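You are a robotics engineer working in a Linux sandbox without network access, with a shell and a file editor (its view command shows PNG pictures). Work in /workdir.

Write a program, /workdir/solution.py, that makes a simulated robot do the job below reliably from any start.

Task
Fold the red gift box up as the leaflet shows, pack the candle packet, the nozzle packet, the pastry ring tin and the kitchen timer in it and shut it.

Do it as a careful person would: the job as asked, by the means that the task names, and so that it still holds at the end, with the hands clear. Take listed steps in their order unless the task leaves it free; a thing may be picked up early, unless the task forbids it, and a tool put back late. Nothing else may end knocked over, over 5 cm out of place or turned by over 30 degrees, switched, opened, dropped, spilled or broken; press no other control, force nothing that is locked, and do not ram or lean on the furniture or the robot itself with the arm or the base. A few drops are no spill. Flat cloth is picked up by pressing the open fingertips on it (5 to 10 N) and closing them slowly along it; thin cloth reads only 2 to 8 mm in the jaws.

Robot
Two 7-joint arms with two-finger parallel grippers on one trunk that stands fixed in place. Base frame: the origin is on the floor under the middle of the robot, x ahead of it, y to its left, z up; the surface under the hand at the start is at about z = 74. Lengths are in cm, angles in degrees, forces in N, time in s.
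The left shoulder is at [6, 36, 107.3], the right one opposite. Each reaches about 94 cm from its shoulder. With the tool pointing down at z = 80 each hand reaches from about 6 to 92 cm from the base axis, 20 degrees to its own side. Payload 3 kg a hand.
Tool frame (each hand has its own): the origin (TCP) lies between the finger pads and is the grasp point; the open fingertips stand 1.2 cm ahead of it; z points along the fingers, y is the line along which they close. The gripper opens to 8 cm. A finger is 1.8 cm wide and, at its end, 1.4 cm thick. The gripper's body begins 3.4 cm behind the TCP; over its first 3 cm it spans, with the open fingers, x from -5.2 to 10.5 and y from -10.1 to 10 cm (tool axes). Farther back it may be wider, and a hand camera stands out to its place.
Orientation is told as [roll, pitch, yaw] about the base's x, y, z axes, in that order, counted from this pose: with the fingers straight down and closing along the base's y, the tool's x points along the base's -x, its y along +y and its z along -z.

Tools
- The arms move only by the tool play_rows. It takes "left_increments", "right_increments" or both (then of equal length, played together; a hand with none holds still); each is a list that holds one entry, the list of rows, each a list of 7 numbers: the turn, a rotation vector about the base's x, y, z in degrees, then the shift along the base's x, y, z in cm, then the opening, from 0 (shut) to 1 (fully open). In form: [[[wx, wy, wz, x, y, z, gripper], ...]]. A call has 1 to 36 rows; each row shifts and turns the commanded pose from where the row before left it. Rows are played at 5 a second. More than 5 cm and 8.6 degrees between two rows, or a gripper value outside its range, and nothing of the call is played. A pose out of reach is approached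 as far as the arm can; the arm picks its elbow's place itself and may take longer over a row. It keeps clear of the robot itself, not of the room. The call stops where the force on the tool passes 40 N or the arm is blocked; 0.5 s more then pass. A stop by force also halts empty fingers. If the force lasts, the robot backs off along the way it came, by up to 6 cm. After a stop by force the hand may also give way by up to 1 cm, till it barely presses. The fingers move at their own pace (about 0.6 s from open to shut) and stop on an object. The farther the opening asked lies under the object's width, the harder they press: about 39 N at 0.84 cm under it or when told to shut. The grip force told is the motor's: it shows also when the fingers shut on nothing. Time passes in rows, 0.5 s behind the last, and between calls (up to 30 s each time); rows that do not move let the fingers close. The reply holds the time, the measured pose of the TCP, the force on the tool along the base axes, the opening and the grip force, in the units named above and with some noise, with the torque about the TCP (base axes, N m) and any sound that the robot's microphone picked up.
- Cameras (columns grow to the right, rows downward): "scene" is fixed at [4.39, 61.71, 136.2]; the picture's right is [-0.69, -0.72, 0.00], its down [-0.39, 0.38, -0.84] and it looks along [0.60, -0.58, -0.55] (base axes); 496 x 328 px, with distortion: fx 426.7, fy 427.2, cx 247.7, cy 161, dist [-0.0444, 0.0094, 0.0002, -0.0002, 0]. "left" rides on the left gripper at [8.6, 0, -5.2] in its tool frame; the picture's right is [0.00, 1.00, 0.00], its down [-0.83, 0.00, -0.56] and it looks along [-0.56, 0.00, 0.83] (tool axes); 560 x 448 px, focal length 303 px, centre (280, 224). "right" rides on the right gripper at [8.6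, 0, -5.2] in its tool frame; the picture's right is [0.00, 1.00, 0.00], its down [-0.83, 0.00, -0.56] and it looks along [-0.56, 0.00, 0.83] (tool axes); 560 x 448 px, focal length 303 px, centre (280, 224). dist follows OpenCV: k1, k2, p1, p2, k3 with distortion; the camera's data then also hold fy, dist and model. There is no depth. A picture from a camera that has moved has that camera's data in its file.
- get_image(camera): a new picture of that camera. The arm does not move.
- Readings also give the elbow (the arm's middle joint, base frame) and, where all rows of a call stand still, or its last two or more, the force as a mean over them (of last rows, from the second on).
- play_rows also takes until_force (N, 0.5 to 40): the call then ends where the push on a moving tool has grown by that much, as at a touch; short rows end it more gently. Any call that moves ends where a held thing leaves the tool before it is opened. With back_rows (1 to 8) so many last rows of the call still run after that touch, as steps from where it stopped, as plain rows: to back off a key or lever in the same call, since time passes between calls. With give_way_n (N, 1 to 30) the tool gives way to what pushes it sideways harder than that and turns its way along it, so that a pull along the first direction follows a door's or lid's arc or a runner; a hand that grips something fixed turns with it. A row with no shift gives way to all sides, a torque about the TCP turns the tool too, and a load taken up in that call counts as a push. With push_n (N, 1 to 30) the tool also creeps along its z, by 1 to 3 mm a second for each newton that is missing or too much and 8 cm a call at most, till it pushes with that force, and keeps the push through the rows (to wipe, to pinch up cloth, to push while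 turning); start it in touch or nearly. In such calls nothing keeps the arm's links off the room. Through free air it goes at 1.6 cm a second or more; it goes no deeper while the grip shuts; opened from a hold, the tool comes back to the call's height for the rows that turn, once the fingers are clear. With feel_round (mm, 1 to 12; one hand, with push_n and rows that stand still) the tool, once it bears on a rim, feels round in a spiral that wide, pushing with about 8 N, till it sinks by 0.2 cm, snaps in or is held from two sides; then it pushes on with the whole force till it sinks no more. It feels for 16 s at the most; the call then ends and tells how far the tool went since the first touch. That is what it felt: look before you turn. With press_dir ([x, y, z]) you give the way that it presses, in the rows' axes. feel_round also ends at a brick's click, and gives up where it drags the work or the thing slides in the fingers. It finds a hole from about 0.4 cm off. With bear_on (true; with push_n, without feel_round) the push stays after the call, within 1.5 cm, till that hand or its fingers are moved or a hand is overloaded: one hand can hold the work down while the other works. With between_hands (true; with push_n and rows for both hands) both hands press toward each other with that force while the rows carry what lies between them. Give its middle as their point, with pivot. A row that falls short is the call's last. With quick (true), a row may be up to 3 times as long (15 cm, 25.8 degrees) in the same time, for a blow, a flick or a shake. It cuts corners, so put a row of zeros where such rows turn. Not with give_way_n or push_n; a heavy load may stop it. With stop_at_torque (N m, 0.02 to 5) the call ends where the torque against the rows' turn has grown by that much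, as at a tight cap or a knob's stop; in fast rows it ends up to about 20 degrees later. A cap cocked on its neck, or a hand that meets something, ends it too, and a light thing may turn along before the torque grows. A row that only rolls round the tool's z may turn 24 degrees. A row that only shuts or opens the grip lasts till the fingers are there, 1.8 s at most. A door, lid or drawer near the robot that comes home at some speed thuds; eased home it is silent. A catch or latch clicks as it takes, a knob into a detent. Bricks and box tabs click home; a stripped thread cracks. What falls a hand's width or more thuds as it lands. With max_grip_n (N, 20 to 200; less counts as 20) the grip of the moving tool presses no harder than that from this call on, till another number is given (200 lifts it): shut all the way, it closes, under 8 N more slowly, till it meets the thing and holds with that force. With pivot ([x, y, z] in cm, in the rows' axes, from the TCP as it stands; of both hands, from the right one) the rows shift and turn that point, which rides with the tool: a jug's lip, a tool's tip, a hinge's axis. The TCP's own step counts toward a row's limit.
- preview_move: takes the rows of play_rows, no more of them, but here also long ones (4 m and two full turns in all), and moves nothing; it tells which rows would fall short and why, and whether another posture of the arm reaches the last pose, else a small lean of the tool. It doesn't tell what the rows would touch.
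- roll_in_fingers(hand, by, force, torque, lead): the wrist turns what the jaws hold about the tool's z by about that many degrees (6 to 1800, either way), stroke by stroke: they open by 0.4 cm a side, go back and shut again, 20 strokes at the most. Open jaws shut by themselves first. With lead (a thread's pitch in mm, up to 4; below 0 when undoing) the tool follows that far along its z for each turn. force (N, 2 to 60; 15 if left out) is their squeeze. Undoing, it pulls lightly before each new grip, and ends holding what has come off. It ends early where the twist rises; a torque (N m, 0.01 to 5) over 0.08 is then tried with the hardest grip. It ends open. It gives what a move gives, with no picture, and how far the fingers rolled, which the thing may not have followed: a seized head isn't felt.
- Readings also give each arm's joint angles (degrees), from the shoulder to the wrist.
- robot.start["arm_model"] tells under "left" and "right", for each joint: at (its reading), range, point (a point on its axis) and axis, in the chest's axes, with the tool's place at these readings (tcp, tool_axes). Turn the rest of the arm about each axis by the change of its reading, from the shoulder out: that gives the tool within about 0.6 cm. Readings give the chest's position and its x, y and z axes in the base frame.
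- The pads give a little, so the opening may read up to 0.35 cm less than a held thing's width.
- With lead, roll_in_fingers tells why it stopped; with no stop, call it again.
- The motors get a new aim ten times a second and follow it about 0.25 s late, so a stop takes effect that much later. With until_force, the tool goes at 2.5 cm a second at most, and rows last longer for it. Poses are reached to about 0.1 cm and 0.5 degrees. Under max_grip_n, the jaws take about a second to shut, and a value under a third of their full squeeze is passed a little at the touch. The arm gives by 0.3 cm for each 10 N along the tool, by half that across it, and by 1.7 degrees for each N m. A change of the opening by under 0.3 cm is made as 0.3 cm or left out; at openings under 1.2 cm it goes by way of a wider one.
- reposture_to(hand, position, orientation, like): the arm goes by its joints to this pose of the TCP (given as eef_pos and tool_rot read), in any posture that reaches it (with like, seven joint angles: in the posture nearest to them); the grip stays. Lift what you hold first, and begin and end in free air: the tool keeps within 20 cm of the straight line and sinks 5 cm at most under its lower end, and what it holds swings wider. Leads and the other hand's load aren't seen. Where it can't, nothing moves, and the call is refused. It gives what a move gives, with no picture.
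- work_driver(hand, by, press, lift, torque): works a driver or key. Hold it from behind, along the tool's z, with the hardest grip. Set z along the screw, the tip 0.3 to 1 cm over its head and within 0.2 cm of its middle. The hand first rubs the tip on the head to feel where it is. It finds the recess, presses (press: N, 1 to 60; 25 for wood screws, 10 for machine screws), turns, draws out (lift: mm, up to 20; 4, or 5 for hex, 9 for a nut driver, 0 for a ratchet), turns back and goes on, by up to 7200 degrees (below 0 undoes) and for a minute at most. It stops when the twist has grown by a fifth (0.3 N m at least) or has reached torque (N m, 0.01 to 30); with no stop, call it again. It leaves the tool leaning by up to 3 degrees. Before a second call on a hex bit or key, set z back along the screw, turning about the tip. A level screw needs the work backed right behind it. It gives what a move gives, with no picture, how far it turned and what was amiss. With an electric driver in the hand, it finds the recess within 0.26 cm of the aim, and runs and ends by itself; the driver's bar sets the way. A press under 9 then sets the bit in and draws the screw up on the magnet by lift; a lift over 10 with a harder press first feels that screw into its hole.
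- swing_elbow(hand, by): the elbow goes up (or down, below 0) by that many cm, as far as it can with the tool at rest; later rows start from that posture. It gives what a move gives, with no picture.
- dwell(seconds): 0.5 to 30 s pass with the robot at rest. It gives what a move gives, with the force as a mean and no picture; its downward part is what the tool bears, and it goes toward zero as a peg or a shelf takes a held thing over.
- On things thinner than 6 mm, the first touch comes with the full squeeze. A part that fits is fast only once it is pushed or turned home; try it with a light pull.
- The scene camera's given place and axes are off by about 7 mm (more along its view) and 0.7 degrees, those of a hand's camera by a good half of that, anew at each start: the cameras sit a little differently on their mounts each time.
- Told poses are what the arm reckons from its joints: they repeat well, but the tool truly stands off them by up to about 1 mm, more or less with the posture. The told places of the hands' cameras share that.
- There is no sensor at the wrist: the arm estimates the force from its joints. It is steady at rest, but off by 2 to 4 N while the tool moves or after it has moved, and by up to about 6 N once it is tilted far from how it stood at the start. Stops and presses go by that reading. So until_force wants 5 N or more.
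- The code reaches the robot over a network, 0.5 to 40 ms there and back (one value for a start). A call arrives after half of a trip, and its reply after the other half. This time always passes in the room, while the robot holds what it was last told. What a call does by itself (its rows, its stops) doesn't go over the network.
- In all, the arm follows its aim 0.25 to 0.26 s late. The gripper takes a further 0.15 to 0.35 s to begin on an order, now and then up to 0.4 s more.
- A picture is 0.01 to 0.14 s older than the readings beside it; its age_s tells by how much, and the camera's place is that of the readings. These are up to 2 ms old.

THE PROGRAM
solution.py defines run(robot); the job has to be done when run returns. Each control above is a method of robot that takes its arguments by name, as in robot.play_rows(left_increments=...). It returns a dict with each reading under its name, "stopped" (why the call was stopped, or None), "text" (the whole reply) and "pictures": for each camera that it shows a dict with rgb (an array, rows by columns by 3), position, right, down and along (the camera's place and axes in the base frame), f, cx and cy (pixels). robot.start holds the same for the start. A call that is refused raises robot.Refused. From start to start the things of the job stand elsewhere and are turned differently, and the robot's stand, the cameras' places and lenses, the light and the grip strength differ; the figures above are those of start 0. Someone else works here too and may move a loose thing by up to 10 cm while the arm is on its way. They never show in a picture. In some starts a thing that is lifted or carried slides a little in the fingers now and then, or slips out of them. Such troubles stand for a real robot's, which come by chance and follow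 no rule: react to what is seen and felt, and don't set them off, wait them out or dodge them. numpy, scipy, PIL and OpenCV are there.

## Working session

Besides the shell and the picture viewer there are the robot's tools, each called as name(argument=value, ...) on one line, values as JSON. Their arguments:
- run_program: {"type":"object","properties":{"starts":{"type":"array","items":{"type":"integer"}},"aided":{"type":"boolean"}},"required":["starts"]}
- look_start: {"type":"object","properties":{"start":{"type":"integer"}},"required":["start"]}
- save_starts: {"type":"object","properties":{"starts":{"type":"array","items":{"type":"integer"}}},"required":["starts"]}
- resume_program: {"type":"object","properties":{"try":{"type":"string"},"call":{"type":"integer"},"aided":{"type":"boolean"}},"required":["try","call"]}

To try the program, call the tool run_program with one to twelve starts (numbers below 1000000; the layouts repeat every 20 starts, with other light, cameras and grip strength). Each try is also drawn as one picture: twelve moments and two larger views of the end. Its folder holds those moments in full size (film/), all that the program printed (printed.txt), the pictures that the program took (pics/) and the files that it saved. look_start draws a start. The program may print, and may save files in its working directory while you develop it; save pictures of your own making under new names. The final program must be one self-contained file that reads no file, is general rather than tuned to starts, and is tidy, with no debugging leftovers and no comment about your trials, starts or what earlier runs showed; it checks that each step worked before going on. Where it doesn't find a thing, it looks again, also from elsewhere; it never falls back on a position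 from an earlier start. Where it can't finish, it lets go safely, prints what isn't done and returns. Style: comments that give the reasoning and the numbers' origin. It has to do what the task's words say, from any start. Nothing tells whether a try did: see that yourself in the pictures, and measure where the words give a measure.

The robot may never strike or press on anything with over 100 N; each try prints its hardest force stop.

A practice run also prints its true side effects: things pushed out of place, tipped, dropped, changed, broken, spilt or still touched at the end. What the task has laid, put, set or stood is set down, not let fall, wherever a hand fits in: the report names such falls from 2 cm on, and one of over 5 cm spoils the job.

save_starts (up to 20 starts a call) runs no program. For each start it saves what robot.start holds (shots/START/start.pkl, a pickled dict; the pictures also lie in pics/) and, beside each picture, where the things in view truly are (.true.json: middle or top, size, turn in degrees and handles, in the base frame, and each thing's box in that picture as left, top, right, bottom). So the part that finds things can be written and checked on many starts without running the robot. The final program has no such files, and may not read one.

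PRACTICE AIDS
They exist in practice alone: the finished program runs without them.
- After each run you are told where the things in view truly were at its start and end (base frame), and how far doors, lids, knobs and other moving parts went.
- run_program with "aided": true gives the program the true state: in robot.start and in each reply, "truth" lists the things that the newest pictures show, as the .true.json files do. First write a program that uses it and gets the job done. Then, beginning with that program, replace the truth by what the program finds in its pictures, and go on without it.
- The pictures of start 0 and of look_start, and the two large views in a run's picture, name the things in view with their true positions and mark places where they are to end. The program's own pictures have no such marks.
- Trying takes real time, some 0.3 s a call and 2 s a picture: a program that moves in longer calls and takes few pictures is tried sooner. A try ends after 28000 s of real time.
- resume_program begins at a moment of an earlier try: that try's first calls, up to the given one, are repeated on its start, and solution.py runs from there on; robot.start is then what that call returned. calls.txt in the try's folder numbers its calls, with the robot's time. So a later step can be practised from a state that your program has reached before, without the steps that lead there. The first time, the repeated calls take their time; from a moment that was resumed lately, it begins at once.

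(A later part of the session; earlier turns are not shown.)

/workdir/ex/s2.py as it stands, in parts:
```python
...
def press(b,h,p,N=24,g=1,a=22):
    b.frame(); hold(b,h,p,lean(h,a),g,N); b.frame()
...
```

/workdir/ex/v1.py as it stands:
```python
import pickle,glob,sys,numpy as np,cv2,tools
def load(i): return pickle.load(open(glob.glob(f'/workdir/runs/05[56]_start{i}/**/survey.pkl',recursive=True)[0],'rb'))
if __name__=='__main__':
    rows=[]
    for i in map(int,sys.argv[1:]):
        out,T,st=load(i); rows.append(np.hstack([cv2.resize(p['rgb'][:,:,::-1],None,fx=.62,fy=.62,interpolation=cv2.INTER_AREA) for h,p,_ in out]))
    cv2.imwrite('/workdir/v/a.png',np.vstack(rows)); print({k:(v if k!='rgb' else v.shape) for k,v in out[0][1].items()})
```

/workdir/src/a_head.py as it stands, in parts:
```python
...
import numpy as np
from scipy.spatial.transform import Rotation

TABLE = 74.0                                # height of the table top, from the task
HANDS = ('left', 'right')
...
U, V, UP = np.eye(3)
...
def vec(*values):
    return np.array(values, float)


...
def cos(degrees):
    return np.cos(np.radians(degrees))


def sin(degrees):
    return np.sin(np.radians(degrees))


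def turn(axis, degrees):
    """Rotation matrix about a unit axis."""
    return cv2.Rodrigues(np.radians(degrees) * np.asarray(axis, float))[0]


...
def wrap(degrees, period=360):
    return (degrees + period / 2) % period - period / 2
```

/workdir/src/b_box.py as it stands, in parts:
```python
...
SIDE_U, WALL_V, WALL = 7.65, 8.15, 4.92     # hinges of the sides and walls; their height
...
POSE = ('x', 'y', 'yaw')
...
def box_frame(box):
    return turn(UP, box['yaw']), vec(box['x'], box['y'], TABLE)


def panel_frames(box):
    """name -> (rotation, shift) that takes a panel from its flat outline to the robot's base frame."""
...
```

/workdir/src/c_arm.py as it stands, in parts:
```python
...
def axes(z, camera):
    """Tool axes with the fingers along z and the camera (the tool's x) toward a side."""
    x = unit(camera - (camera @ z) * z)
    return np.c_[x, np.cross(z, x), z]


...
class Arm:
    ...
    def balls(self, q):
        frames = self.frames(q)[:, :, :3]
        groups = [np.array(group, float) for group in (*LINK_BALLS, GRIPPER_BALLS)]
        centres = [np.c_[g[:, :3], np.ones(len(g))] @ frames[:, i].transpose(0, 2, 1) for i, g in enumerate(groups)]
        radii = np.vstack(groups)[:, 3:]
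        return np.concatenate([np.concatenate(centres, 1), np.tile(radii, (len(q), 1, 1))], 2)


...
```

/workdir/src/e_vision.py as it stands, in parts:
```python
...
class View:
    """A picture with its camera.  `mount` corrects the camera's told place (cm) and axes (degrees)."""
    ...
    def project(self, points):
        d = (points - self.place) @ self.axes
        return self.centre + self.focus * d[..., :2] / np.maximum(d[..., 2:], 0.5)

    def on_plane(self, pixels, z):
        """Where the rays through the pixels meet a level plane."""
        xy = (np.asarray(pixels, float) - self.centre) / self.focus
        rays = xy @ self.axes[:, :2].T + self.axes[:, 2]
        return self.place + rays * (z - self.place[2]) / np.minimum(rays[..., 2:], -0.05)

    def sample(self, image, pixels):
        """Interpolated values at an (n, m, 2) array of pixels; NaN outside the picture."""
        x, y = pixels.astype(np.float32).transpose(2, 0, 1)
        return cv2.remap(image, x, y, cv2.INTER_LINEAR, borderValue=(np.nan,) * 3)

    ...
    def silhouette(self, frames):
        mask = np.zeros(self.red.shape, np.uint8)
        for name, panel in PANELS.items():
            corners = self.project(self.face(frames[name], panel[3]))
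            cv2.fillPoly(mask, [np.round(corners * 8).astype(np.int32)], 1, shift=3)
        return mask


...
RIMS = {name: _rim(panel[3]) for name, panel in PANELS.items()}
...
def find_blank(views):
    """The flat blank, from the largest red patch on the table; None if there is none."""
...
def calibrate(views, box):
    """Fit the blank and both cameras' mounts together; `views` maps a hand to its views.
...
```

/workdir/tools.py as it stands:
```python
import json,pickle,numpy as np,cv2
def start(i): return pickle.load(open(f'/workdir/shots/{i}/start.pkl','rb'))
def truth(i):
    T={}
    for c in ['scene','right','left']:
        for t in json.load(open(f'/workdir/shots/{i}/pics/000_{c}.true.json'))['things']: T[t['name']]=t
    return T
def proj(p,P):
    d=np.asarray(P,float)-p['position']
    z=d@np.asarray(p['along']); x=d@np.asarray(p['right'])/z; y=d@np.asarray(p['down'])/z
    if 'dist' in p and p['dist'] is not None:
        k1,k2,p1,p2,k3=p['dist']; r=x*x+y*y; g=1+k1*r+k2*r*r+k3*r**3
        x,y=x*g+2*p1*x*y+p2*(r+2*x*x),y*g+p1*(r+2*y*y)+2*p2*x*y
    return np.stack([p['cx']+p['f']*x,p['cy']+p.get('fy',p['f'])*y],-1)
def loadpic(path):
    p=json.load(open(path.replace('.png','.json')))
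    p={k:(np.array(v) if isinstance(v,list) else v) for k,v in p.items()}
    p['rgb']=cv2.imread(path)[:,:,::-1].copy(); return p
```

run_program(starts=[13,17,18], aided=true)

```text
start 13: the program ran to its end; ended at 5 s after 7 calls; force stops 0; side effects: none; picture: runs/058_start13/film.png
truly, at the start (base frame, cm): red gift box middle [57.9, -27.3, 74.1], turned -149.0 degrees; candle packet middle [58.3, 8.1, 75.4], turned -21.0 degrees; red gift box inside top [58.0, -27.4, 74.3], turned -149.0 degrees; nozzle packet middle [68.5, -3.7, 75.4], turned -16.0 degrees; pastry ring tin middle [55.7, 0.8, 75.4], turned -109.0 degrees; kitchen timer middle [71.0, 3.7, 75.4], turned -109.0 degrees; red gift box right front ear middle [43.7, -23.3, 74.1], turned to -0.0 degrees (shut 90.0, open 0.0); red gift box front wall middle [52.4, -18.2, 74.1], turned to -0.0 degrees (shut 90.0, open 0.0); red gift box wall top middle [51.0, -15.8, 74.1], turned to -0.0 degrees (shut 90.0, open 0.0); red gift box inner wall middle [49.5, -13.5, 74.1], turned to 0.0 degrees (shut 90.0, open 0.0); red gift box right side middle [49.3, -32.5, 74.1], turned to -0.0 degrees (shut 90.0, open 0.0); red gift box left front ear middle [61.0, -12.9, 74.1], turned to -0.0 degrees (shut 90.0, open 0.0); red gift box left side middle [66.6, -22.0, 74.1], turned to -0.0 degrees (shut 90.0, open 0.0); red gift box right back ear middle [54.8, -41.6, 74.1], turned to 0.0 degrees (shut 90.0, open 0.0); white goods tray middle [63.6, 2.2, 74.6], turned -109.0 degrees; red gift box back wall middle [63.4, -36.4, 74.1], turned to -0.0 degrees (shut 90.0, open 0.0)
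truly, at the end (base frame, cm): red gift box middle [57.9, -27.3, 74.1], turned -149.0 degrees; candle packet middle [58.3, 8.1, 75.4], turned -21.0 degrees; red gift box inside top [58.0, -27.4, 74.3], turned -149.0 degrees; nozzle packet middle [68.5, -3.7, 75.4], turned -16.0 degrees; pastry ring tin middle [55.7, 0.8, 75.4], turned -109.0 degrees; kitchen timer middle [71.0, 3.7, 75.4], turned -109.0 degrees; red gift box wall top middle [51.0, -15.8, 74.1], turned to -0.0 degrees (shut 90.0, open 0.0); red gift box inner wall middle [49.5, -13.5, 74.1], turned to 0.0 degrees (shut 90.0, open 0.0); red gift box lid flap middle [73.7, -53.2, 74.1], turned to 0.0 degrees (shut 90.0, open 0.0); red gift box front wall middle [52.4, -18.2, 74.1], turned to -0.0 degrees (shut 90.0, open 0.0); red gift box lid middle [68.7, -45.0, 74.1], turned to 0.0 degrees (shut 90.0, open 0.0); red gift box right lid wing middle [61.1, -50.0, 74.1], turned to 0.0 degrees (shut 90.0, open 0.0); red gift box left lid wing middle [76.6, -40.6, 74.1], turned to 0.0 degrees (shut 90.0, open 0.0); red gift box left front ear middle [61.0, -12.9, 74.1], turned to -0.0 degrees (shut 90.0, open 0.0); red gift box right front ear middle [43.7, -23.3, 74.1], turned to -0.0 degrees (shut 90.0, open 0.0); red gift box leaflet middle [92.2, -36.2, 87.3], turned -88.0 degrees
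truly, parts that move: red gift box right front ear turns from 90 (shut) to 0 (open) degrees: -0 at the start, -0 to -0 on the way, -0 at the end; red gift box front wall turns from 90 (shut) to 0 (open) degrees: -0 at the start, -0 to -0 on the way, -0 at the end; red gift box wall top turns from 90 (shut) to 0 (open) degrees: -0 at the start, -0 to -0 on the way, -0 at the end; red gift box inner wall turns from 90 (shut) to 0 (open) degrees: 0 at the start, 0 to 0 on the way, 0 at the end; red gift box right side turns from 90 (shut) to 0 (open) degrees: -0 at the start, -0 to -0 on the way, -0 at the end; red gift box left front ear turns from 90 (shut) to 0 (open) degrees: -0 at the start, -0 to -0 on the way, -0 at the end; red gift box left side turns from 90 (shut) to 0 (open) degrees: -0 at the start, -0 to -0 on the way, -0 at the end; red gift box right back ear turns from 90 (shut) to 0 (open) degrees: 0 at the start, 0 to 0 on the way, 0 at the end

start 17: the program ran to its end; ended at 5 s after 7 calls; force stops 0; side effects: none; picture: runs/058_start17/film.png
truly, at the start (base frame, cm): red gift box middle [52.0, -30.2, 74.1], turned 166.0 degrees; candle packet middle [50.9, 6.9, 75.4], turned -2.0 degrees; red gift box inside top [52.0, -30.4, 74.3], turned 166.0 degrees; nozzle packet middle [64.4, -0.9, 75.4], turned 3.0 degrees; pastry ring tin middle [50.9, -0.9, 75.4], turned -90.0 degrees; kitchen timer middle [64.4, 6.9, 75.4], turned -90.0 degrees; red gift box back wall middle [49.4, -40.5, 74.1], turned to -0.0 degrees (shut 90.0, open 0.0); red gift box left back ear middle [59.1, -43.0, 74.1], turned to 0.0 degrees (shut 90.0, open 0.0); red gift box left side middle [61.8, -32.7, 74.1], turned to -0.0 degrees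 (shut 90.0, open 0.0); white goods tray middle [57.9, 3.1, 74.6], turned -90.0 degrees; red gift box right back ear middle [39.6, -37.9, 74.1], turned to 0.0 degrees (shut 90.0, open 0.0); red gift box right side middle [42.2, -27.7, 74.1], turned to -0.0 degrees (shut 90.0, open 0.0); red gift box lid middle [46.8, -50.3, 74.1], turned to -0.0 degrees (shut 90.0, open 0.0); red gift box left lid wing middle [55.6, -52.9, 74.1], turned to 0.0 degrees (shut 90.0, open 0.0); red gift box front wall middle [54.7, -19.9, 74.1], turned to -0.0 degrees (shut 90.0, open 0.0); red gift box left front ear middle [64.5, -22.3, 74.1], turned to -0.0 degrees (shut 90.0, open 0.0)
truly, at the end (base frame, cm): red gift box middle [52.0, -30.2, 74.1], turned 166.0 degrees; candle packet middle [50.9, 6.9, 75.4], turned -2.0 degrees; red gift box inside top [52.0, -30.4, 74.3], turned 166.0 degrees; nozzle packet middle [64.4, -0.9, 75.4], turned 3.0 degrees; pastry ring tin middle [50.9, -0.9, 75.4], turned -90.0 degrees; kitchen timer middle [64.4, 6.9, 75.4], turned -90.0 degrees; red gift box wall top middle [55.4, -17.2, 74.1], turned to -0.0 degrees (shut 90.0, open 0.0); red gift box inner wall middle [56.0, -14.6, 74.1], turned to 0.0 degrees (shut 90.0, open 0.0); red gift box front wall middle [54.7, -19.9, 74.1], turned to -0.0 degrees (shut 90.0, open 0.0); red gift box lid flap middle [44.4, -59.6, 74.1], turned to 0.0 degrees (shut 90.0, open 0.0); red gift box lid middle [46.8, -50.3, 74.1], turned to -0.0 degrees (shut 90.0, open 0.0); red gift box right front ear middle [44.9, -17.3, 74.1], turned to -0.0 degrees (shut 90.0, open 0.0); red gift box left lid wing middle [55.6, -52.9, 74.1], turned to 0.0 degrees (shut 90.0, open 0.0); red gift box left front ear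 middle [64.5, -22.3, 74.1], turned to -0.0 degrees (shut 90.0, open 0.0); red gift box right lid wing middle [38.0, -48.3, 74.1], turned to 0.0 degrees (shut 90.0, open 0.0); red gift box back wall middle [49.4, -40.5, 74.1], turned to -0.0 degrees (shut 90.0, open 0.0)
truly, parts that move: red gift box back wall turns from 90 (shut) to 0 (open) degrees: -0 at the start, -0 to -0 on the way, -0 at the end; red gift box left back ear turns from 90 (shut) to 0 (open) degrees: 0 at the start, 0 to 0 on the way, 0 at the end; red gift box left side turns from 90 (shut) to 0 (open) degrees: -0 at the start, -0 to -0 on the way, -0 at the end; red gift box right back ear turns from 90 (shut) to 0 (open) degrees: 0 at the start, 0 to 0 on the way, 0 at the end; red gift box right side turns from 90 (shut) to 0 (open) degrees: -0 at the start, -0 to -0 on the way, -0 at the end; red gift box lid turns from 90 (shut) to 0 (open) degrees: -0 at the start, -0 to -0 on the way, -0 at the end; red gift box left lid wing turns from 90 (shut) to 0 (open) degrees: 0 at the start, 0 to 0 on the way, 0 at the end; red gift box front wall turns from 90 (shut) to 0 (open) degrees: -0 at the start, -0 to -0 on the way, -0 at the end

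start 18: the program ran to its end; ended at 5 s after 7 calls; force stops 0; side effects: none; picture: runs/058_start18/film.png
truly, at the start (base frame, cm): red gift box middle [43.2, -17.0, 74.1], turned 180.0 degrees; candle packet middle [42.2, 15.9, 75.4], turned 1.0 degrees; red gift box inside top [43.2, -17.1, 74.3], turned 180.0 degrees; nozzle packet middle [56.1, 8.9, 75.4], turned 6.0 degrees; pastry ring tin middle [42.6, 8.1, 75.4], turned -87.0 degrees; kitchen timer middle [55.6, 16.7, 75.4], turned -87.0 degrees; red gift box left side middle [53.3, -17.0, 74.1], turned to -0.0 degrees (shut 90.0, open 0.0); red gift box left front ear middle [53.4, -6.3, 74.1], turned to -0.0 degrees (shut 90.0, open 0.0); red gift box front wall middle [43.3, -6.3, 74.1], turned to -0.0 degrees (shut 90.0, open 0.0); red gift box wall top middle [43.3, -3.5, 74.1], turned to -0.0 degrees (shut 90.0, open 0.0); red gift box left back ear middle [53.2, -27.6, 74.1], turned to 0.0 degrees (shut 90.0, open 0.0); red gift box back wall middle [43.1, -27.6, 74.1], turned to -0.0 degrees (shut 90.0, open 0.0); red gift box inner wall middle [43.3, -0.8, 74.1], turned to 0.0 degrees (shut 90.0, open 0.0); red gift box right side middle [33.1, -16.9, 74.1], turned to -0.0 degrees (shut 90.0, open 0.0); red gift box right front ear middle [33.2, -6.1, 74.1], turned to -0.0 degrees (shut 90.0, open 0.0); red gift box leaflet middle [77.0, -9.8, 87.3], turned -95.0 degrees
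truly, at the end (base frame, cm): red gift box middle [43.2, -17.0, 74.1], turned 180.0 degrees; candle packet middle [42.2, 15.9, 75.4], turned 1.0 degrees; red gift box inside top [43.2, -17.1, 74.3], turned 180.0 degrees; nozzle packet middle [56.1, 8.9, 75.4], turned 6.0 degrees; pastry ring tin middle [42.6, 8.1, 75.4], turned -87.0 degrees; kitchen timer middle [55.6, 16.7, 75.4], turned -87.0 degrees; red gift box wall top middle [43.3, -3.5, 74.1], turned to -0.0 degrees (shut 90.0, open 0.0); red gift box inner wall middle [43.3, -0.8, 74.1], turned to 0.0 degrees (shut 90.0, open 0.0); red gift box lid flap middle [43.0, -47.3, 74.1], turned to 0.0 degrees (shut 90.0, open 0.0); red gift box front wall middle [43.3, -6.3, 74.1], turned to -0.0 degrees (shut 90.0, open 0.0); red gift box lid middle [43.0, -37.7, 74.1], turned to 0.0 degrees (shut 90.0, open 0.0); red gift box left lid wing middle [52.1, -38.1, 74.1], turned to 0.0 degrees (shut 90.0, open 0.0); red gift box right lid wing middle [33.9, -37.9, 74.1], turned to 0.0 degrees (shut 90.0, open 0.0); red gift box right front ear middle [33.2, -6.1, 74.1], turned to -0.0 degrees (shut 90.0, open 0.0); red gift box left front ear middle [53.4, -6.3, 74.1], turned to -0.0 degrees (shut 90.0, open 0.0); red gift box back wall middle [43.1, -27.6, 74.1], turned to -0.0 degrees (shut 90.0, open 0.0)
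truly, parts that move: red gift box left side turns from 90 (shut) to 0 (open) degrees: -0 at the start, -0 to -0 on the way, -0 at the end; red gift box left front ear turns from 90 (shut) to 0 (open) degrees: -0 at the start, -0 to -0 on the way, -0 at the end; red gift box front wall turns from 90 (shut) to 0 (open) degrees: -0 at the start, -0 to -0 on the way, -0 at the end; red gift box wall top turns from 90 (shut) to 0 (open) degrees: -0 at the start, -0 to -0 on the way, -0 at the end; red gift box left back ear turns from 90 (shut) to 0 (open) degrees: 0 at the start, 0 to 0 on the way, 0 at the end; red gift box back wall turns from 90 (shut) to 0 (open) degrees: -0 at the start, -0 to -0 on the way, -0 at the end; red gift box inner wall turns from 90 (shut) to 0 (open) degrees: 0 at the start, 0 to 0 on the way, 0 at the end; red gift box right side turns from 90 (shut) to 0 (open) degrees: -0 at the start, -0 to -0 on the way, -0 at the end
```

```bash
cd /workdir; sed -i 's/05\[56\]_start/05[5-8]_start/' ex/v1.py; cat > t.py <<'E'
import sys; sys.path.insert(0,'ex')
exec(open('/workdir/ex/v2.py').read().split("if __name__")[0])
ims=[]
for i in (11,13,17,18):
    out,T,st=load(i); ims.append(np.vstack([cv2.resize(p['rgb'][:,:,::-1],None,fx=.68,fy=.68,interpolation=cv2.INTER_AREA) for h,p,_ in out[:2]]))
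cv2.imwrite('v/a.png',np.hstack(ims))
import tools
for i in range(0,20,2):
    T=tools.truth(i); st=tools.start(i); s=''
    for n in ('candle packet','nozzle packet','pastry ring tin','kitchen timer'):
        if n not in T: continue
        t=T[n]; p=st['pictures']['left']; c=tools.proj(p,np.array(t['centre'])+[0,0,1]).astype(int); r=22
        if c.min()<r or c[0]>560-r or c[1]>448-r: continue
        hsv=cv2.cvtColor(p['rgb'][c[1]-r:c[1]+r,c[0]-r:c[0]+r],cv2.COLOR_RGB2HSV_FULL).reshape(-1,3).astype(float); k=hsv[:,1]>.75*np.percentile(hsv[:,1],90)
        s+=' %s %s %s'%(n[:6],(np.median(hsv[k],0)*[360/256,1,1]).round(),t['size'])
    print(i,s)
E
python t.py
```

```text
0  candle [217. 160. 142.] [6.6, 4.2, 2.0] nozzle [338. 122. 168.] [6.2, 4.4, 2.1] pastry [132. 118. 118.] [5.3, 5.3, 2.1] kitche [ 46. 184. 185.] [5.5, 5.5, 2.1]
2  candle [218. 150. 129.] [6.6, 4.2, 2.0] nozzle [343. 127. 156.] [6.2, 4.4, 2.1] pastry [127. 119. 105.] [5.3, 5.3, 2.1] kitche [ 42. 181. 164.] [5.5, 5.5, 2.1]
4  candle [218. 145. 136.] [6.6, 4.2, 2.0] kitche [ 44. 179. 186.] [5.5, 5.5, 2.1]
6  candle [218. 154. 109.] [6.6, 4.2, 2.0] nozzle [338. 123. 156.] [6.2, 4.4, 2.1] pastry [131. 118.  89.] [5.3, 5.3, 2.1] kitche [ 45. 182. 164.] [5.5, 5.5, 2.1]
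8  kitche [ 46. 193. 176.] [5.5, 5.5, 2.1]
10  nozzle [339. 121. 171.] [6.2, 4.4, 2.1] kitche [ 46. 178. 183.] [5.5, 5.5, 2.1]
12  candle [217. 165. 139.] [6.6, 4.2, 2.0] nozzle [338. 108. 169.] [6.2, 4.4, 2.1] pastry [132. 125. 109.] [5.3, 5.3, 2.1] kitche [ 46. 156. 181.] [5.5, 5.5, 2.1]
14  candle [217. 158. 144.] [6.6, 4.2, 2.0] nozzle [343.  98. 198.] [6.2, 4.4, 2.1] pastry [127. 116. 122.] [5.3, 5.3, 2.1] kitche [ 44. 186. 197.] [5.5, 5.5, 2.1]
16  candle [218. 157. 130.] [6.6, 4.2, 2.0] nozzle [336. 118. 183.] [6.2, 4.4, 2.1] pastry [132. 123. 108.] [5.3, 5.3, 2.1] kitche [ 46. 180. 192.] [5.5, 5.5, 2.1]
18  nozzle [333. 116. 172.] [6.2, 4.4, 2.1] kitche [ 49. 171. 192.] [5.5, 5.5, 2.1]
```

View /workdir/v/a.png

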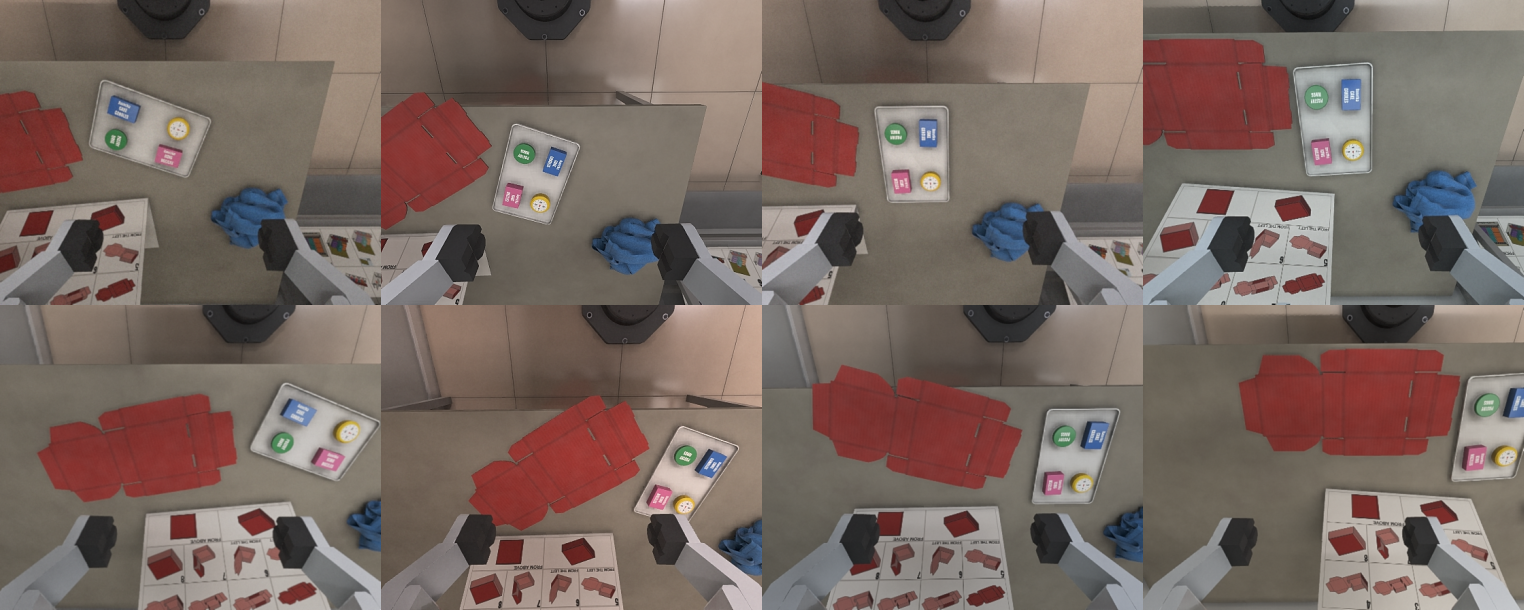

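```bash
cd /workdir; cat > src/e_world.py <<'E'


Good = namedtuple('Good', 'hue length width height')
# Hue in degrees and size in cm; the tin and the timer are round.
GOODS = {'kitchen timer': Good(46, 5.5, 5.5, 2.1), 'nozzle packet': Good(337, 6.2, 4.4, 2.1),
         'candle packet': Good(218, 6.6, 4.2, 2.0), 'pastry ring tin': Good(130, 5.3, 5.3, 2.1)}
Sighting = namedtuple('Sighting', 'p yaw miss')     # middle of the underside; miss of the fit in cm
FLOOR = 0.35                                # the tray's floor and the box's lie this high
COMPASS = np.c_[cos(np.arange(0, 360, 15)), sin(np.arange(0, 360, 15))]


def footprint(good, x, y, yaw):
    if good.length == good.width:
        return COMPASS * good.width / 2 + (x, y)
    corners = np.array([(1, 1), (-1, 1), (-1, -1), (1, -1)]) * (good.length / 2, good.width / 2)
    return corners @ turn(UP, yaw)[:2, :2].T + (x, y)


def find_good(view, name):
    """The patch of the good's colour whose outline is most like the good's; None if there is none."""
    good = GOODS[name]
    hue, saturation, value = cv2.cvtColor(view.rgb, cv2.COLOR_RGB2HSV).transpose(2, 0, 1)
    mask = ((np.abs(wrap(hue - good.hue)) < 13) & (saturation > 0.3) & (value > 30)).astype(np.uint8)
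    mask = cv2.morphologyEx(mask, cv2.MORPH_OPEN, np.ones((2, 2), np.uint8), anchor=(0, 0))[:-1, :-1]
    mask = cv2.morphologyEx(np.pad(mask, ((1, 0), (1, 0))), cv2.MORPH_CLOSE, np.ones((5, 5), np.uint8))
    found = []
    for contour in cv2.findContours(mask, cv2.RETR_EXTERNAL, cv2.CHAIN_APPROX_NONE)[0]:
        pixels = contour[:, 0].astype(float)
        middle = view.on_plane(pixels.mean(0), TABLE + 1.4)
        cm_per_pixel = (middle - view.place) @ view.axes[:, 2] / view.focus
        if not 2.5 < np.ptp(pixels, axis=0).max() * cm_per_pixel < 12:
            continue
        extent = (pixels @ COMPASS.T).max(0) + 0.5

        def misses(unknowns):
            outline = footprint(good, *unknowns)
            corners = np.vstack([np.c_[outline, np.full(len(outline), TABLE + FLOOR + z)] for z in (0, good.height)])
            return ((view.project(corners) @ COMPASS.T).max(0) - extent) * cm_per_pixel

        for yaw in (0, 45, 90, 135) if good.length > good.width else (0,):
            fit = least_squares(misses, (*middle[:2], yaw), x_scale=(1, 1, 20))
            found.append(Sighting(vec(*fit.x[:2], TABLE + FLOOR), fit.x[2], np.sqrt(np.mean(fit.fun ** 2))))
    return min((s for s in found if s.miss < 0.9), key=lambda s: s.miss, default=None)


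class Room:
    """The table's front edge, and a map in 1 cm cells of the things that stand on the table."""
    X, Y = np.arange(15.0, 110), np.arange(-80.0, 60)

    def __init__(self, views, box, goods):
        cells = np.dstack([*np.meshgrid(self.X, self.Y, indexing='ij'), np.full((self.X.size, self.Y.size), TABLE)])
        steps, things, plain = [], [], []
        for view in views:
            pixels = view.project(cells)
            blank = view.sample(view.silhouette(panel_frames(box)).astype(np.float32), pixels) > 0
            off_blank = distance_transform_edt(~blank)
            colour = np.log(view.sample(view.rgb, pixels) + 1)
            colour[(view.sample(view.hidden.astype(np.float32), pixels) > 0) | (off_blank < 1.5)] = np.nan
            seen = ~np.isnan(colour[..., 0])
            colour -= np.median(colour[seen & (off_blank < 4)], 0)
            # The tray and the leaflet are over a third brighter than the table, the rest coloured.
            odd = (colour[..., 1] > 0.3) | (np.ptp(colour, axis=2) > 0.25)
            things.append(odd)
            plain.append(seen & ~odd | (off_blank < 1.5))
            steps.append(np.abs(colour[2:] - colour[:-2]).sum(2))
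        # The robot stands square to the table: the edge is the last row, short of the blank's
        # middle, in which the colour changes along half of its length or more.
        change = np.ma.median(np.ma.masked_invalid(np.hstack(steps)), 1).filled(0)
        rows = self.X[1:-1][(change > 0.1) & (self.X[1:-1] < box['x'] - 4)]
        self.edge = rows.max() if len(rows) else box['x'] - 10
        beyond = cells[..., 0] < self.edge + 2
        # A cell is taken where a camera shows a thing and none shows bare table; an unseen cell is
        # like the nearest seen one.
        plain = np.any(plain, 0) | beyond
        taken = binary_opening(np.any(things, 0) & ~plain)
        taken = binary_closing(distance_transform_edt(~taken) < distance_transform_edt(~plain), iterations=2)
        self.free = distance_transform_edt(~taken) - 1
        # The tray reaches 16 cm from the goods' middle and stands 2.5 cm high with them.  All else is
        # taken to rise like the leaflet, which leans back by 33 degrees and is 27 cm high.
        on_tray = np.linalg.norm(cells - np.mean(goods, 0), axis=2) < 17
        height = np.where(on_tray, 2.5, np.minimum(2.5 + 1.6 * distance_transform_edt(taken), 27))
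        self.top = maximum_filter(np.where(taken, TABLE + height, 0), 5)

    def at(self, grid, points):
        i = np.clip(np.round(points[..., 0] - self.X[0]).astype(int), 0, self.X.size - 1)
        j = np.clip(np.round(points[..., 1] - self.Y[0]).astype(int), 0, self.Y.size - 1)
        return grid[i, j]

    def headroom(self, balls):
        """Least height of an arm's balls over the things; the room beyond 90 cm to a side is unknown."""
        over = balls[..., 2] - balls[..., 3] - self.at(self.top, balls)
        return np.minimum(over, 90 - np.abs(balls[..., 1]) - balls[..., 3]).min(-1)

    def leeway(self, box):
        """Least distance of the box, with its lid laid flat, from the things on the table."""
        frames = panel_frames(dict(box, back=0, lid=0))
        return min(self.at(self.free, RIMS[name][0] @ R.T + t).min() for name, (R, t) in frames.items())

    def bears(self, box):
        """Whether the box stands on the table as far as the root of its lid, where hands press."""
        R, t = box_frame(box)
        return min((R @ (u, v, 0) + t)[0] for u in (-SIDE_U, SIDE_U) for v in (WALL_V, -19)) > self.edge
E
python - <<'E'
s=open('/workdir/src/a_head.py').read()
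s=s.replace("from scipy.spatial","from scipy.ndimage import binary_closing, binary_opening, distance_transform_edt, maximum_filter\nfrom scipy.optimize import least_squares\nfrom scipy.spatial")
open('/workdir/src/a_head.py','w').write(s)
E
cat > ex/v4.py <<'E'
import sys,time,pickle; sys.path.insert(0,'/workdir/ex')
from v1 import load
import tools
exec(''.join(open('/workdir/src/%s.py'%f).read() for f in ('a_head','b_box','c_arm','e_vision','e_world')))
np.set_printoptions(precision=2,suppress=True,linewidth=200)
def fingers(p,R,w=8): return np.array([[*(p+R@vec(0,s*(w/2+y),z)),r] for s in(1,-1) for y,z,r in((.6,.4,1.4),(.9,-1,1.6),(1.3,-2.4,2.2))])
ims=[]; rooms={}
for i in (0,1,2,3,4,5,6,7,8,9,11,13,17,18):
    out,T,st=load(i); views={h:[View(p,np.zeros(6),fingers(*m)) for g,p,m in out if g==h] for h in HANDS}
    ov=[views['left'][0],views['right'][0]]; b,m,q=calibrate(views,find_blank(ov)); T=dict(tools.truth(i),**T); t=T['red gift box']
    s=''; G=[]
    for n in GOODS:
        f=find_good(ov[0],n)
        if f: G.append(f.p)
        s+=' | none' if f is None else ' | %s %.0f m%.2f'%(f.p[:2]-T[n]['centre'][:2] if n in T else '?',wrap(f.yaw-T[n]['yaw'],180) if 'packet' in n and n in T else 0,f.miss)
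    r=Room(ov,b,G); print(i,vec(*[b[k] for k in POSE])-vec(*t['centre'][:2],wrap(t['yaw']-180)),'q%.2f'%q,'edge',r.edge,'lee %.1f'%r.leeway(b),r.bears(b),s); rooms[i]=(r.__dict__,b,G)
    cells=np.dstack([*np.meshgrid(r.X,r.Y,indexing='ij'),np.full((r.X.size,r.Y.size),TABLE)])
    im=np.fmax(*[v.sample(v.rgb,v.project(cells)) for v in ov]); im=np.nan_to_num(im)*1.2; im[r.free<0]=im[r.free<0]*.5+[0,120,0]; im[int(r.edge-15)]=(255,255,0)
    ims.append(cv2.resize(np.clip(im,0,255).astype(np.uint8)[::-1,::-1,::-1],None,fx=2.4,fy=2.4,interpolation=cv2.INTER_NEAREST))
ims+=[ims[0]*0]*2; cv2.imwrite('/workdir/v/a.png',np.vstack([np.hstack(ims[k:k+4]) for k in range(0,16,4)])); pickle.dump(rooms,open('/workdir/ex/rooms.pkl','wb'))
E
python ex/v4.py
```

```text
0 [-0.16  0.02 -0.17] q1.00 edge 45.0 lee 2.0 True  | [-0.04 -0.11] 0 m0.09 | [-0.05 -0.13] -1 m0.23 | [ 0.   -0.12] 1 m0.22 | [0.24 0.15] 0 m0.35
1 [-0.06  0.08 -0.72] q1.00 edge 38.0 lee 3.1 True  | [0.11 0.14] 0 m0.08 | [0.11 0.06] 1 m0.13 | [0.19 0.06] 1 m0.26 | [0.4  0.16] 0 m0.36
2 [-0.01 -0.1  -0.02] q1.00 edge 40.0 lee 2.6 True  | [-0.04 -0.22] 0 m0.11 | [ 0.03 -0.14] -1 m0.20 | [ 0.23 -0.06] 0 m0.27 | [ 0.3  -0.04] 0 m0.28
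3 [-0.09  0.03  0.  ] q1.00 edge 52.0 lee 3.0 False  | [0.03 0.02] 0 m0.11 | [0.06 0.  ] -1 m0.22 | [ 0.01 -0.06] 0 m0.18 | [ 0.23 -0.1 ] 0 m0.33
4 [ 0.02 -0.07 -0.05] q1.00 edge 39.0 lee 3.5 False  | [-0.03 -0.09] 0 m0.12 | [ 0.04 -0.09] 0 m0.10 | [ 0.07 -0.07] 1 m0.33 | [-0.08  0.07] 0 m0.27
5 [-0.08  0.04  0.05] q1.00 edge 40.0 lee 6.0 True  | [ 0.04 -0.05] 0 m0.08 | [0.14 0.02] -2 m0.18 | [ 0.09 -0.07] 0 m0.21 | [0.5  0.03] 0 m0.37
6 [ 0.03 -0.12 -0.18] q1.00 edge 45.0 lee 5.3 False  | [-0.03 -0.23] 0 m0.11 | [ 0.06 -0.17] 0 m0.17 | [ 0.11 -0.26] 2 m0.21 | [ 0.52 -0.31] 0 m0.43
7 [-0.15 -0.04  0.05] q0.99 edge 40.0 lee 1.0 False  | [-0.04 -0.11] 0 m0.12 | [ 0.03 -0.13] 1 m0.22 | [ 0.01 -0.14] 0 m0.21 | [ 0.08 -0.25] 0 m0.34
8 [-0.04  0.11  0.38] q1.00 edge 44.0 lee 2.2 False  | [-0.08  0.08] 0 m0.06 | [0.01 0.05] 0 m0.17 | [-0.07  0.09] 1 m0.13 | [-0.05  0.08] 0 m0.11
9 [0.04 0.02 0.09] q1.00 edge 41.0 lee 8.1 True  | [0.1  0.03] 0 m0.05 | [ 0.03 -0.04] -1 m0.13 | [0.11 0.11] 0 m0.18 | [-0.14  0.17] 0 m0.31
11 [-0.1   0.05 -0.48] q0.99 edge 44.0 lee 3.1 True  | [-0.14 -0.11] 0 m0.08 | [-0.08 -0.11] 1 m0.25 | [-0.12 -0.19] 1 m0.26 | [ 0.07 -0.27] 0 m0.32
13 [ 0.09 -0.06  0.27] q1.00 edge 45.0 lee 3.1 True  | [-0.04  0.02] 0 m0.12 | [-0.01  0.01] 1 m0.15 | [0.03 0.02] -1 m0.18 | [ 0.27 -0.22] 0 m0.25
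17 [ 0.07  0.06 -0.43] q1.00 edge 40.0 lee 6.0 False  | [-0.01  0.14] 0 m0.13 | [0.11 0.06] 0 m0.22 | [0.07 0.08] 0 m0.24 | [ 0.26 -0.09] 0 m0.32
18 [ 0.11 -0.1  -0.17] q1.00 edge 38.0 lee 2.0 False  | [ 0.04 -0.06] 0 m0.12 | [ 0.09 -0.06] 1 m0.27 | [-0.09 -0.1 ] 0 m0.11 | [-0.24 -0.09] 0 m0.43
```

View /workdir/v/a.png

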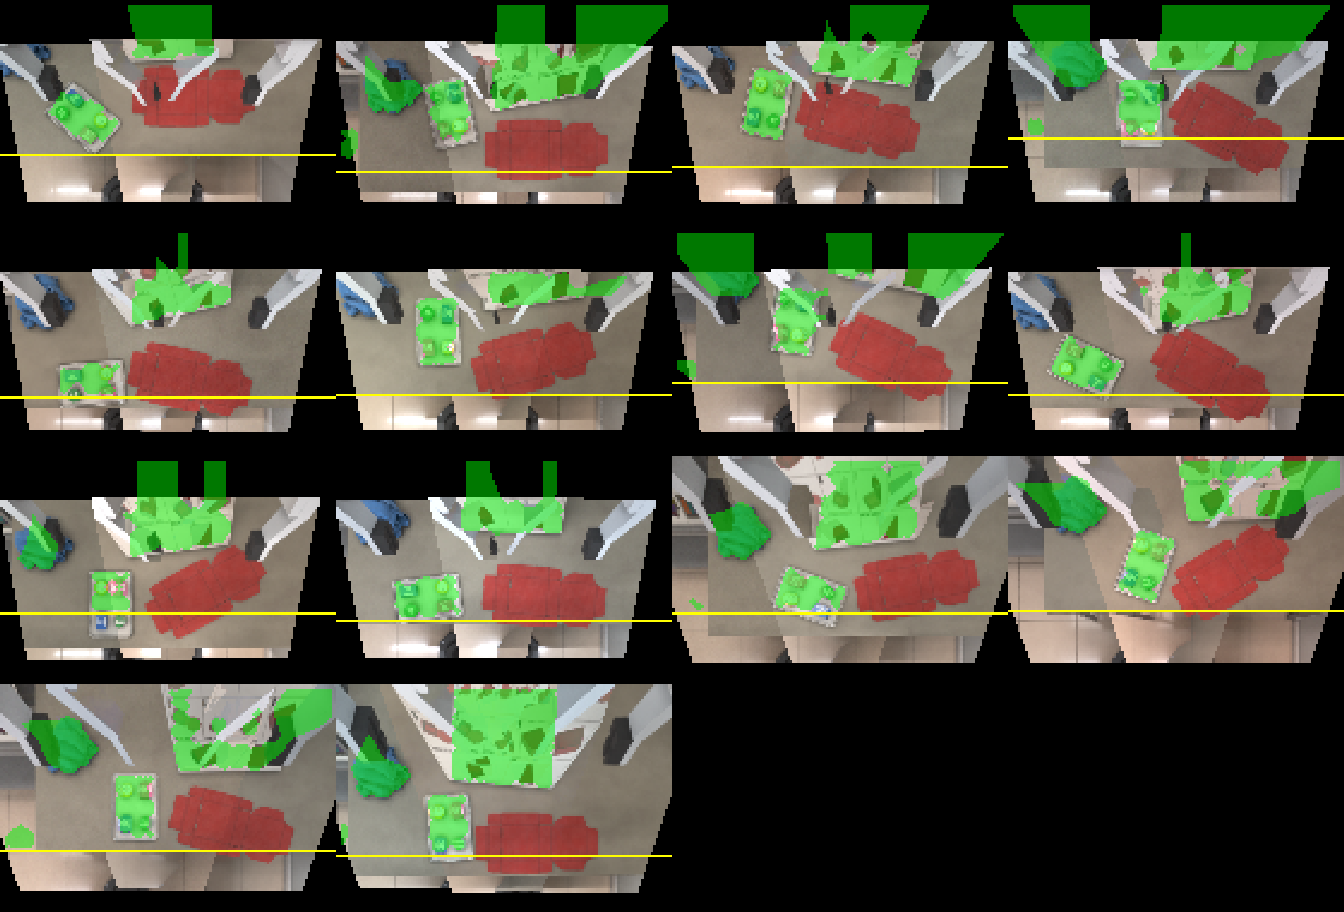

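```bash
cd /workdir; python - <<'E'
s=open('/workdir/src/e_world.py').read()
a=s.index("        steps, things, plain = [], [], []"); b=s.index("        self.free = distance")
s=s[:a]+'''        changes, seen, bare = [], [], []
        for view in views:
            pixels = view.project(cells)
            off_blank = distance_transform_edt(view.silhouette(panel_frames(box)) == 0)
            # Bare table is the smooth area round the blank.  The faintest outline of a thing, the
            # leaflet's, changes the brightness by 6 % a pixel, the grain by under 1 %.
            colour = np.log(cv2.GaussianBlur(view.rgb, (0, 0), 1.3) + 1)
            smooth = np.hypot(*np.gradient(colour, axis=(0, 1))).max(2) < 0.025
            areas = cv2.connectedComponents((smooth & ~view.hidden).astype(np.uint8), connectivity=4)[1]
            around = np.bincount(areas[(off_blank > 4) & (off_blank < 9)], minlength=1)
            table = (around > 0.1 * around.sum())[areas] & (areas > 0) | (off_blank < 5)
            bare.append(view.sample(table.astype(np.float32), pixels) > 0.5)
            seen.append(view.sample(view.hidden.astype(np.float32), pixels) == 0)
            colour = view.sample(np.where((off_blank < 5)[..., None], np.nan, colour), pixels)
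            changes.append(np.abs(colour[2:] - colour[:-2]).sum(2))
        # The robot stands square to the table: the edge is the row, short of the blank's middle, in
        # which the colour changes most along its whole length.
        change = np.nanpercentile(np.hstack(changes)[self.X[1:-1] < box['x'] - 8], 25, axis=1)
        self.edge = self.X[1 + np.nanargmax(change)]
        # A cell is taken where no camera sees bare table; an unseen cell is like the nearest seen one.
        bare = np.any(bare, 0) | (cells[..., 0] < self.edge + 2)
        taken = binary_opening(np.any(seen, 0) & ~bare, np.ones((3, 3)))
        taken = distance_transform_edt(~taken) < distance_transform_edt(~bare)
'''+s[b:]
open('/workdir/src/e_world.py','w').write(s)
E
sed -i 's/binary_closing, //' src/a_head.py; python ex/v4.py 2>&1 | cut -c1-60; python - <<'E'
import tools,cv2,numpy as np
ims=[]
for i in (0,2,6,12,14):
    T=tools.truth(i); p=tools.start(i)['pictures']['left']
    for n in ('pastry ring tin',):
        c=tools.proj(p,np.array(T[n]['centre'])).astype(int); ims.append(cv2.resize(np.pad(p['rgb'],((50,50),(50,50),(0,0)))[c[1]+5:c[1]+95,c[0]+5:c[0]+95,::-1],(268,268),interpolation=cv2.INTER_CUBIC))
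a=cv2.imread('/workdir/v/a.png'); b=np.hstack(ims); cv2.imwrite('/workdir/v/a.png',np.vstack([a[:,:1340],b]))
E
```

```text
Traceback (most recent call last):
  File "/workdir/ex/v4.py", line 16, in <module>
    r=Room(ov,b,G); print(i,vec(*[b[k] for k in POSE])-vec(*
  File "<string>", line 507, in __init__
IndexError: index 527 is out of bounds for axis 0 with size 
```

View /workdir/v/a.png

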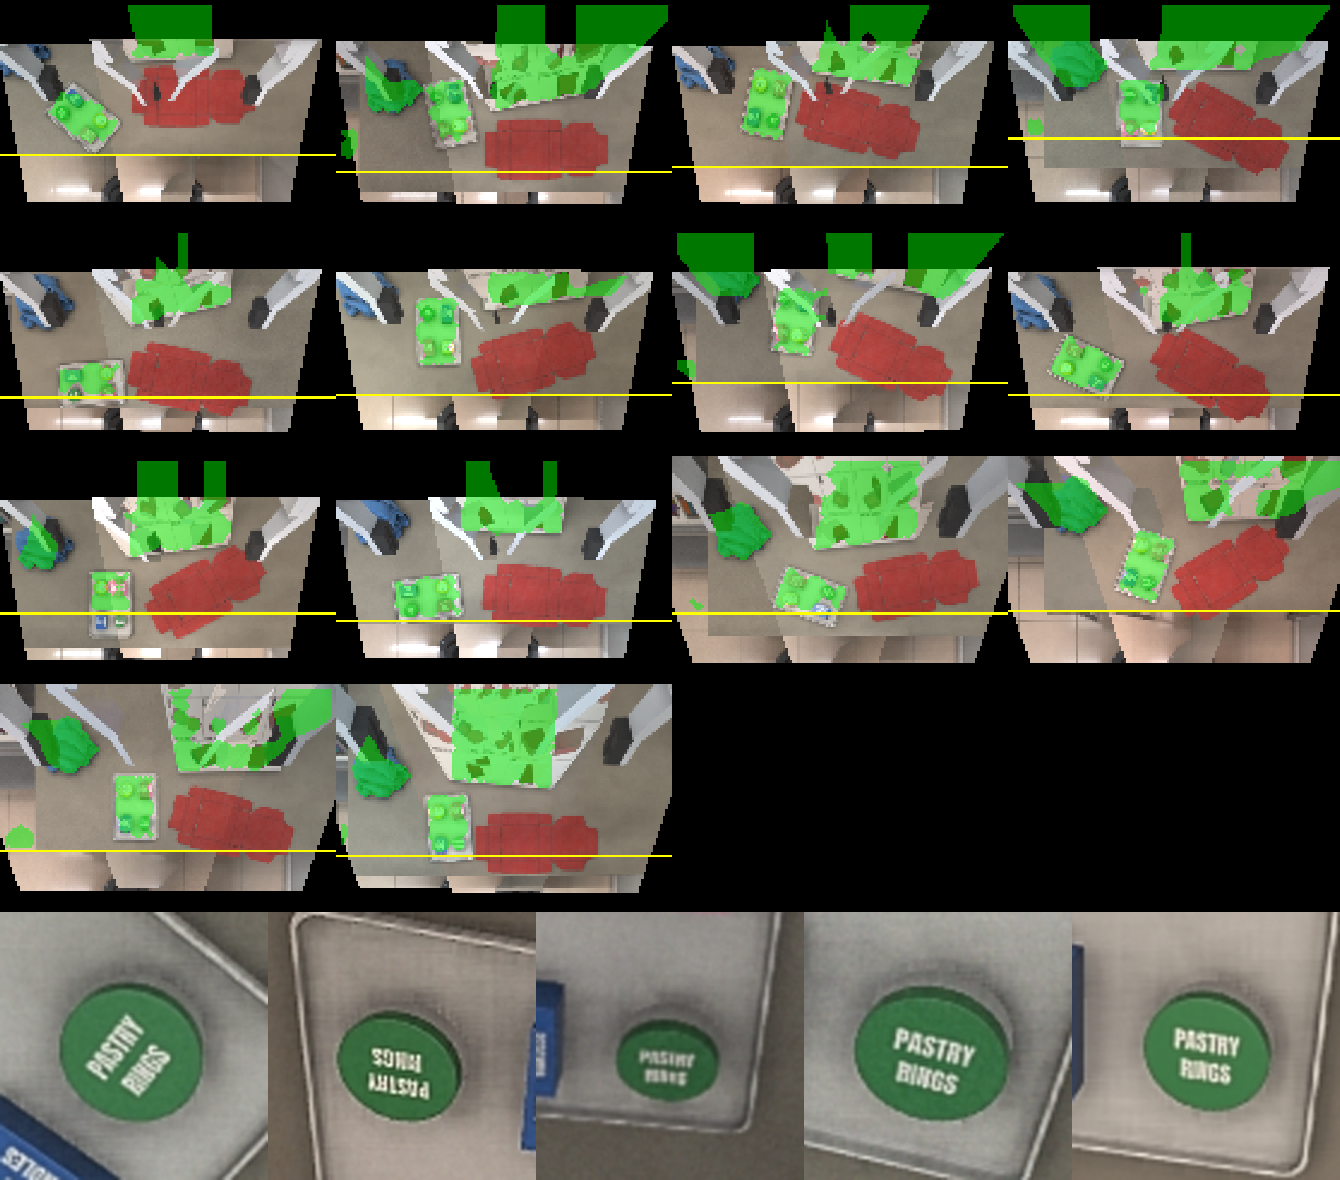

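```bash
cd /workdir; python - <<'E'
s=open('/workdir/src/e_world.py').read()
s=s.replace("minlength=1)","minlength=areas.max() + 1)")
s=s.replace("'hue length width height')","'hue length width coloured')").replace("# Hue in degrees and size in cm; the tin and the timer are round.","# Hue in degrees, size in cm, and the heights between which the colour shows: the tin's body is grey.")
s=s.replace("""{'kitchen timer': Good(46, 5.5, 5.5, 2.1), 'nozzle packet': Good(337, 6.2, 4.4, 2.1),
         'candle packet': Good(218, 6.6, 4.2, 2.0), 'pastry ring tin': Good(130, 5.3, 5.3, 2.1)}""","""{'kitchen timer': Good(46, 5.5, 5.5, (0, 2.1)), 'nozzle packet': Good(337, 6.2, 4.4, (0, 2.1)),
         'candle packet': Good(218, 6.6, 4.2, (0, 2.0)), 'pastry ring tin': Good(130, 5.3, 5.3, (1.4, 2.1))}""").replace("for z in (0, good.height)","for z in good.coloured")
s=s.replace("""    mask = cv2.morphologyEx(mask, cv2.MORPH_OPEN, np.ones((2, 2), np.uint8), anchor=(0, 0))[:-1, :-1]
    mask = cv2.morphologyEx(np.pad(mask, ((1, 0), (1, 0))), cv2.MORPH_CLOSE, np.ones((5, 5), np.uint8))
""","""    mask = cv2.morphologyEx(cv2.medianBlur(mask, 3), cv2.MORPH_CLOSE, np.ones((5, 5), np.uint8))
""")
open('/workdir/src/e_world.py','w').write(s)
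E
sed -i 's/fx=2.4,fy=2.4/fx=2,fy=2/' ex/v4.py; python ex/v4.py 2>&1 | cut -c1-160
```

```text
numpy/lib/_nanfunctions_impl.py:1617: RuntimeWarning: All-NaN sli
  return fnb._ureduce(a,
0 [-0.16  0.02 -0.17] q1.00 edge 45.0 lee 1.0 True  | [-0.04 -0.11] 0 m0.09 | [-0.05 -0.13] -1 m0.23 | [ 0.   -0.12] 1 m0.22 | [-0.03 -0.13] 0 m0.11
1 [-0.06  0.08 -0.72] q1.00 edge 30.0 lee 1.0 True  | [0.11 0.14] 0 m0.08 | [0.08 0.06] 1 m0.15 | [0.21 0.04] 1 m0.28 | [0.05 0.13] 0 m0.14
2 [-0.01 -0.1  -0.02] q1.00 edge 30.0 lee 2.0 True  | [-0.04 -0.22] 0 m0.11 | [ 0.02 -0.12] -1 m0.22 | [ 0.23 -0.06] 0 m0.27 | [ 0.1  -0.09] 0 m0.15
3 [-0.09  0.03  0.  ] q1.00 edge 39.0 lee 1.0 True  | [0.03 0.02] 0 m0.11 | [ 0.06 -0.  ] -1 m0.25 | [ 0.01 -0.06] 0 m0.18 | [-0.14 -0.02] 0 m0.10
4 [ 0.02 -0.07 -0.05] q1.00 edge 34.0 lee 0.0 True  | [-0.03 -0.09] 0 m0.12 | [ 0.05 -0.09] 1 m0.12 | [ 0.06 -0.08] 1 m0.33 | [-0.03 -0.1 ] 0 m0.13
5 [-0.08  0.04  0.05] q1.00 edge 40.0 lee 3.0 True  | [ 0.04 -0.05] 0 m0.08 | [0.14 0.02] -2 m0.20 | [ 0.12 -0.07] 0 m0.23 | [ 0.06 -0.07] 0 m0.10
6 [ 0.03 -0.12 -0.18] q1.00 edge 45.0 lee 4.8 False  | [-0.03 -0.23] 0 m0.11 | [ 0.07 -0.16] 0 m0.18 | [ 0.12 -0.25] 1 m0.22 | [-0.02 -0.28] 0 m0.12
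7 [-0.15 -0.04  0.05] q0.99 edge 34.0 lee 0.0 True  | [-0.04 -0.11] 0 m0.12 | [ 0.03 -0.13] 1 m0.22 | [ 0.02 -0.13] 0 m0.21 | [-0.01 -0.3 ] 0 m0.30
8 [-0.04  0.11  0.38] q1.00 edge 30.0 lee 0.0 True  | [-0.07  0.08] 0 m0.06 | [0.   0.04] -0 m0.18 | [-0.06  0.08] 1 m0.14 | [-0.04  0.1 ] 0 m0.09
9 [0.04 0.02 0.09] q1.00 edge 39.0 lee 7.0 True  | [0.1  0.03] 0 m0.05 | [ 0.01 -0.03] -1 m0.14 | [0.12 0.1 ] 1 m0.22 | [-0.15 -0.01] 0 m0.21
11 [-0.1   0.05 -0.48] q0.99 edge 35.0 lee 2.0 True  | [-0.14 -0.11] 0 m0.08 | [-0.07 -0.13] -0 m0.26 | [-0.1  -0.18] 1 m0.27 | [-0.15 -0.04] 0 m0.13
13 [ 0.09 -0.06  0.27] q1.00 edge 44.0 lee 0.4 True  | [-0.04  0.02] 0 m0.12 | [-0.03 -0.  ] 1 m0.20 | [0.03 0.02] -1 m0.18 | [ 0.02 -0.08] 0 m0.08
17 [ 0.07  0.06 -0.43] q1.00 edge 39.0 lee 4.0 True  | [-0.01  0.14] 0 m0.13 | [0.1  0.08] 0 m0.23 | [0.07 0.08] 0 m0.24 | [0.09 0.07] 0 m0.18
18 [ 0.11 -0.1  -0.17] q1.00 edge 29.0 lee 0.0 True  | [ 0.04 -0.06] 0 m0.12 | [ 0.08 -0.08] 1 m0.32 | [-0.08 -0.09] 0 m0.14 | [-0.1  -0.06] 0 m0.25
```

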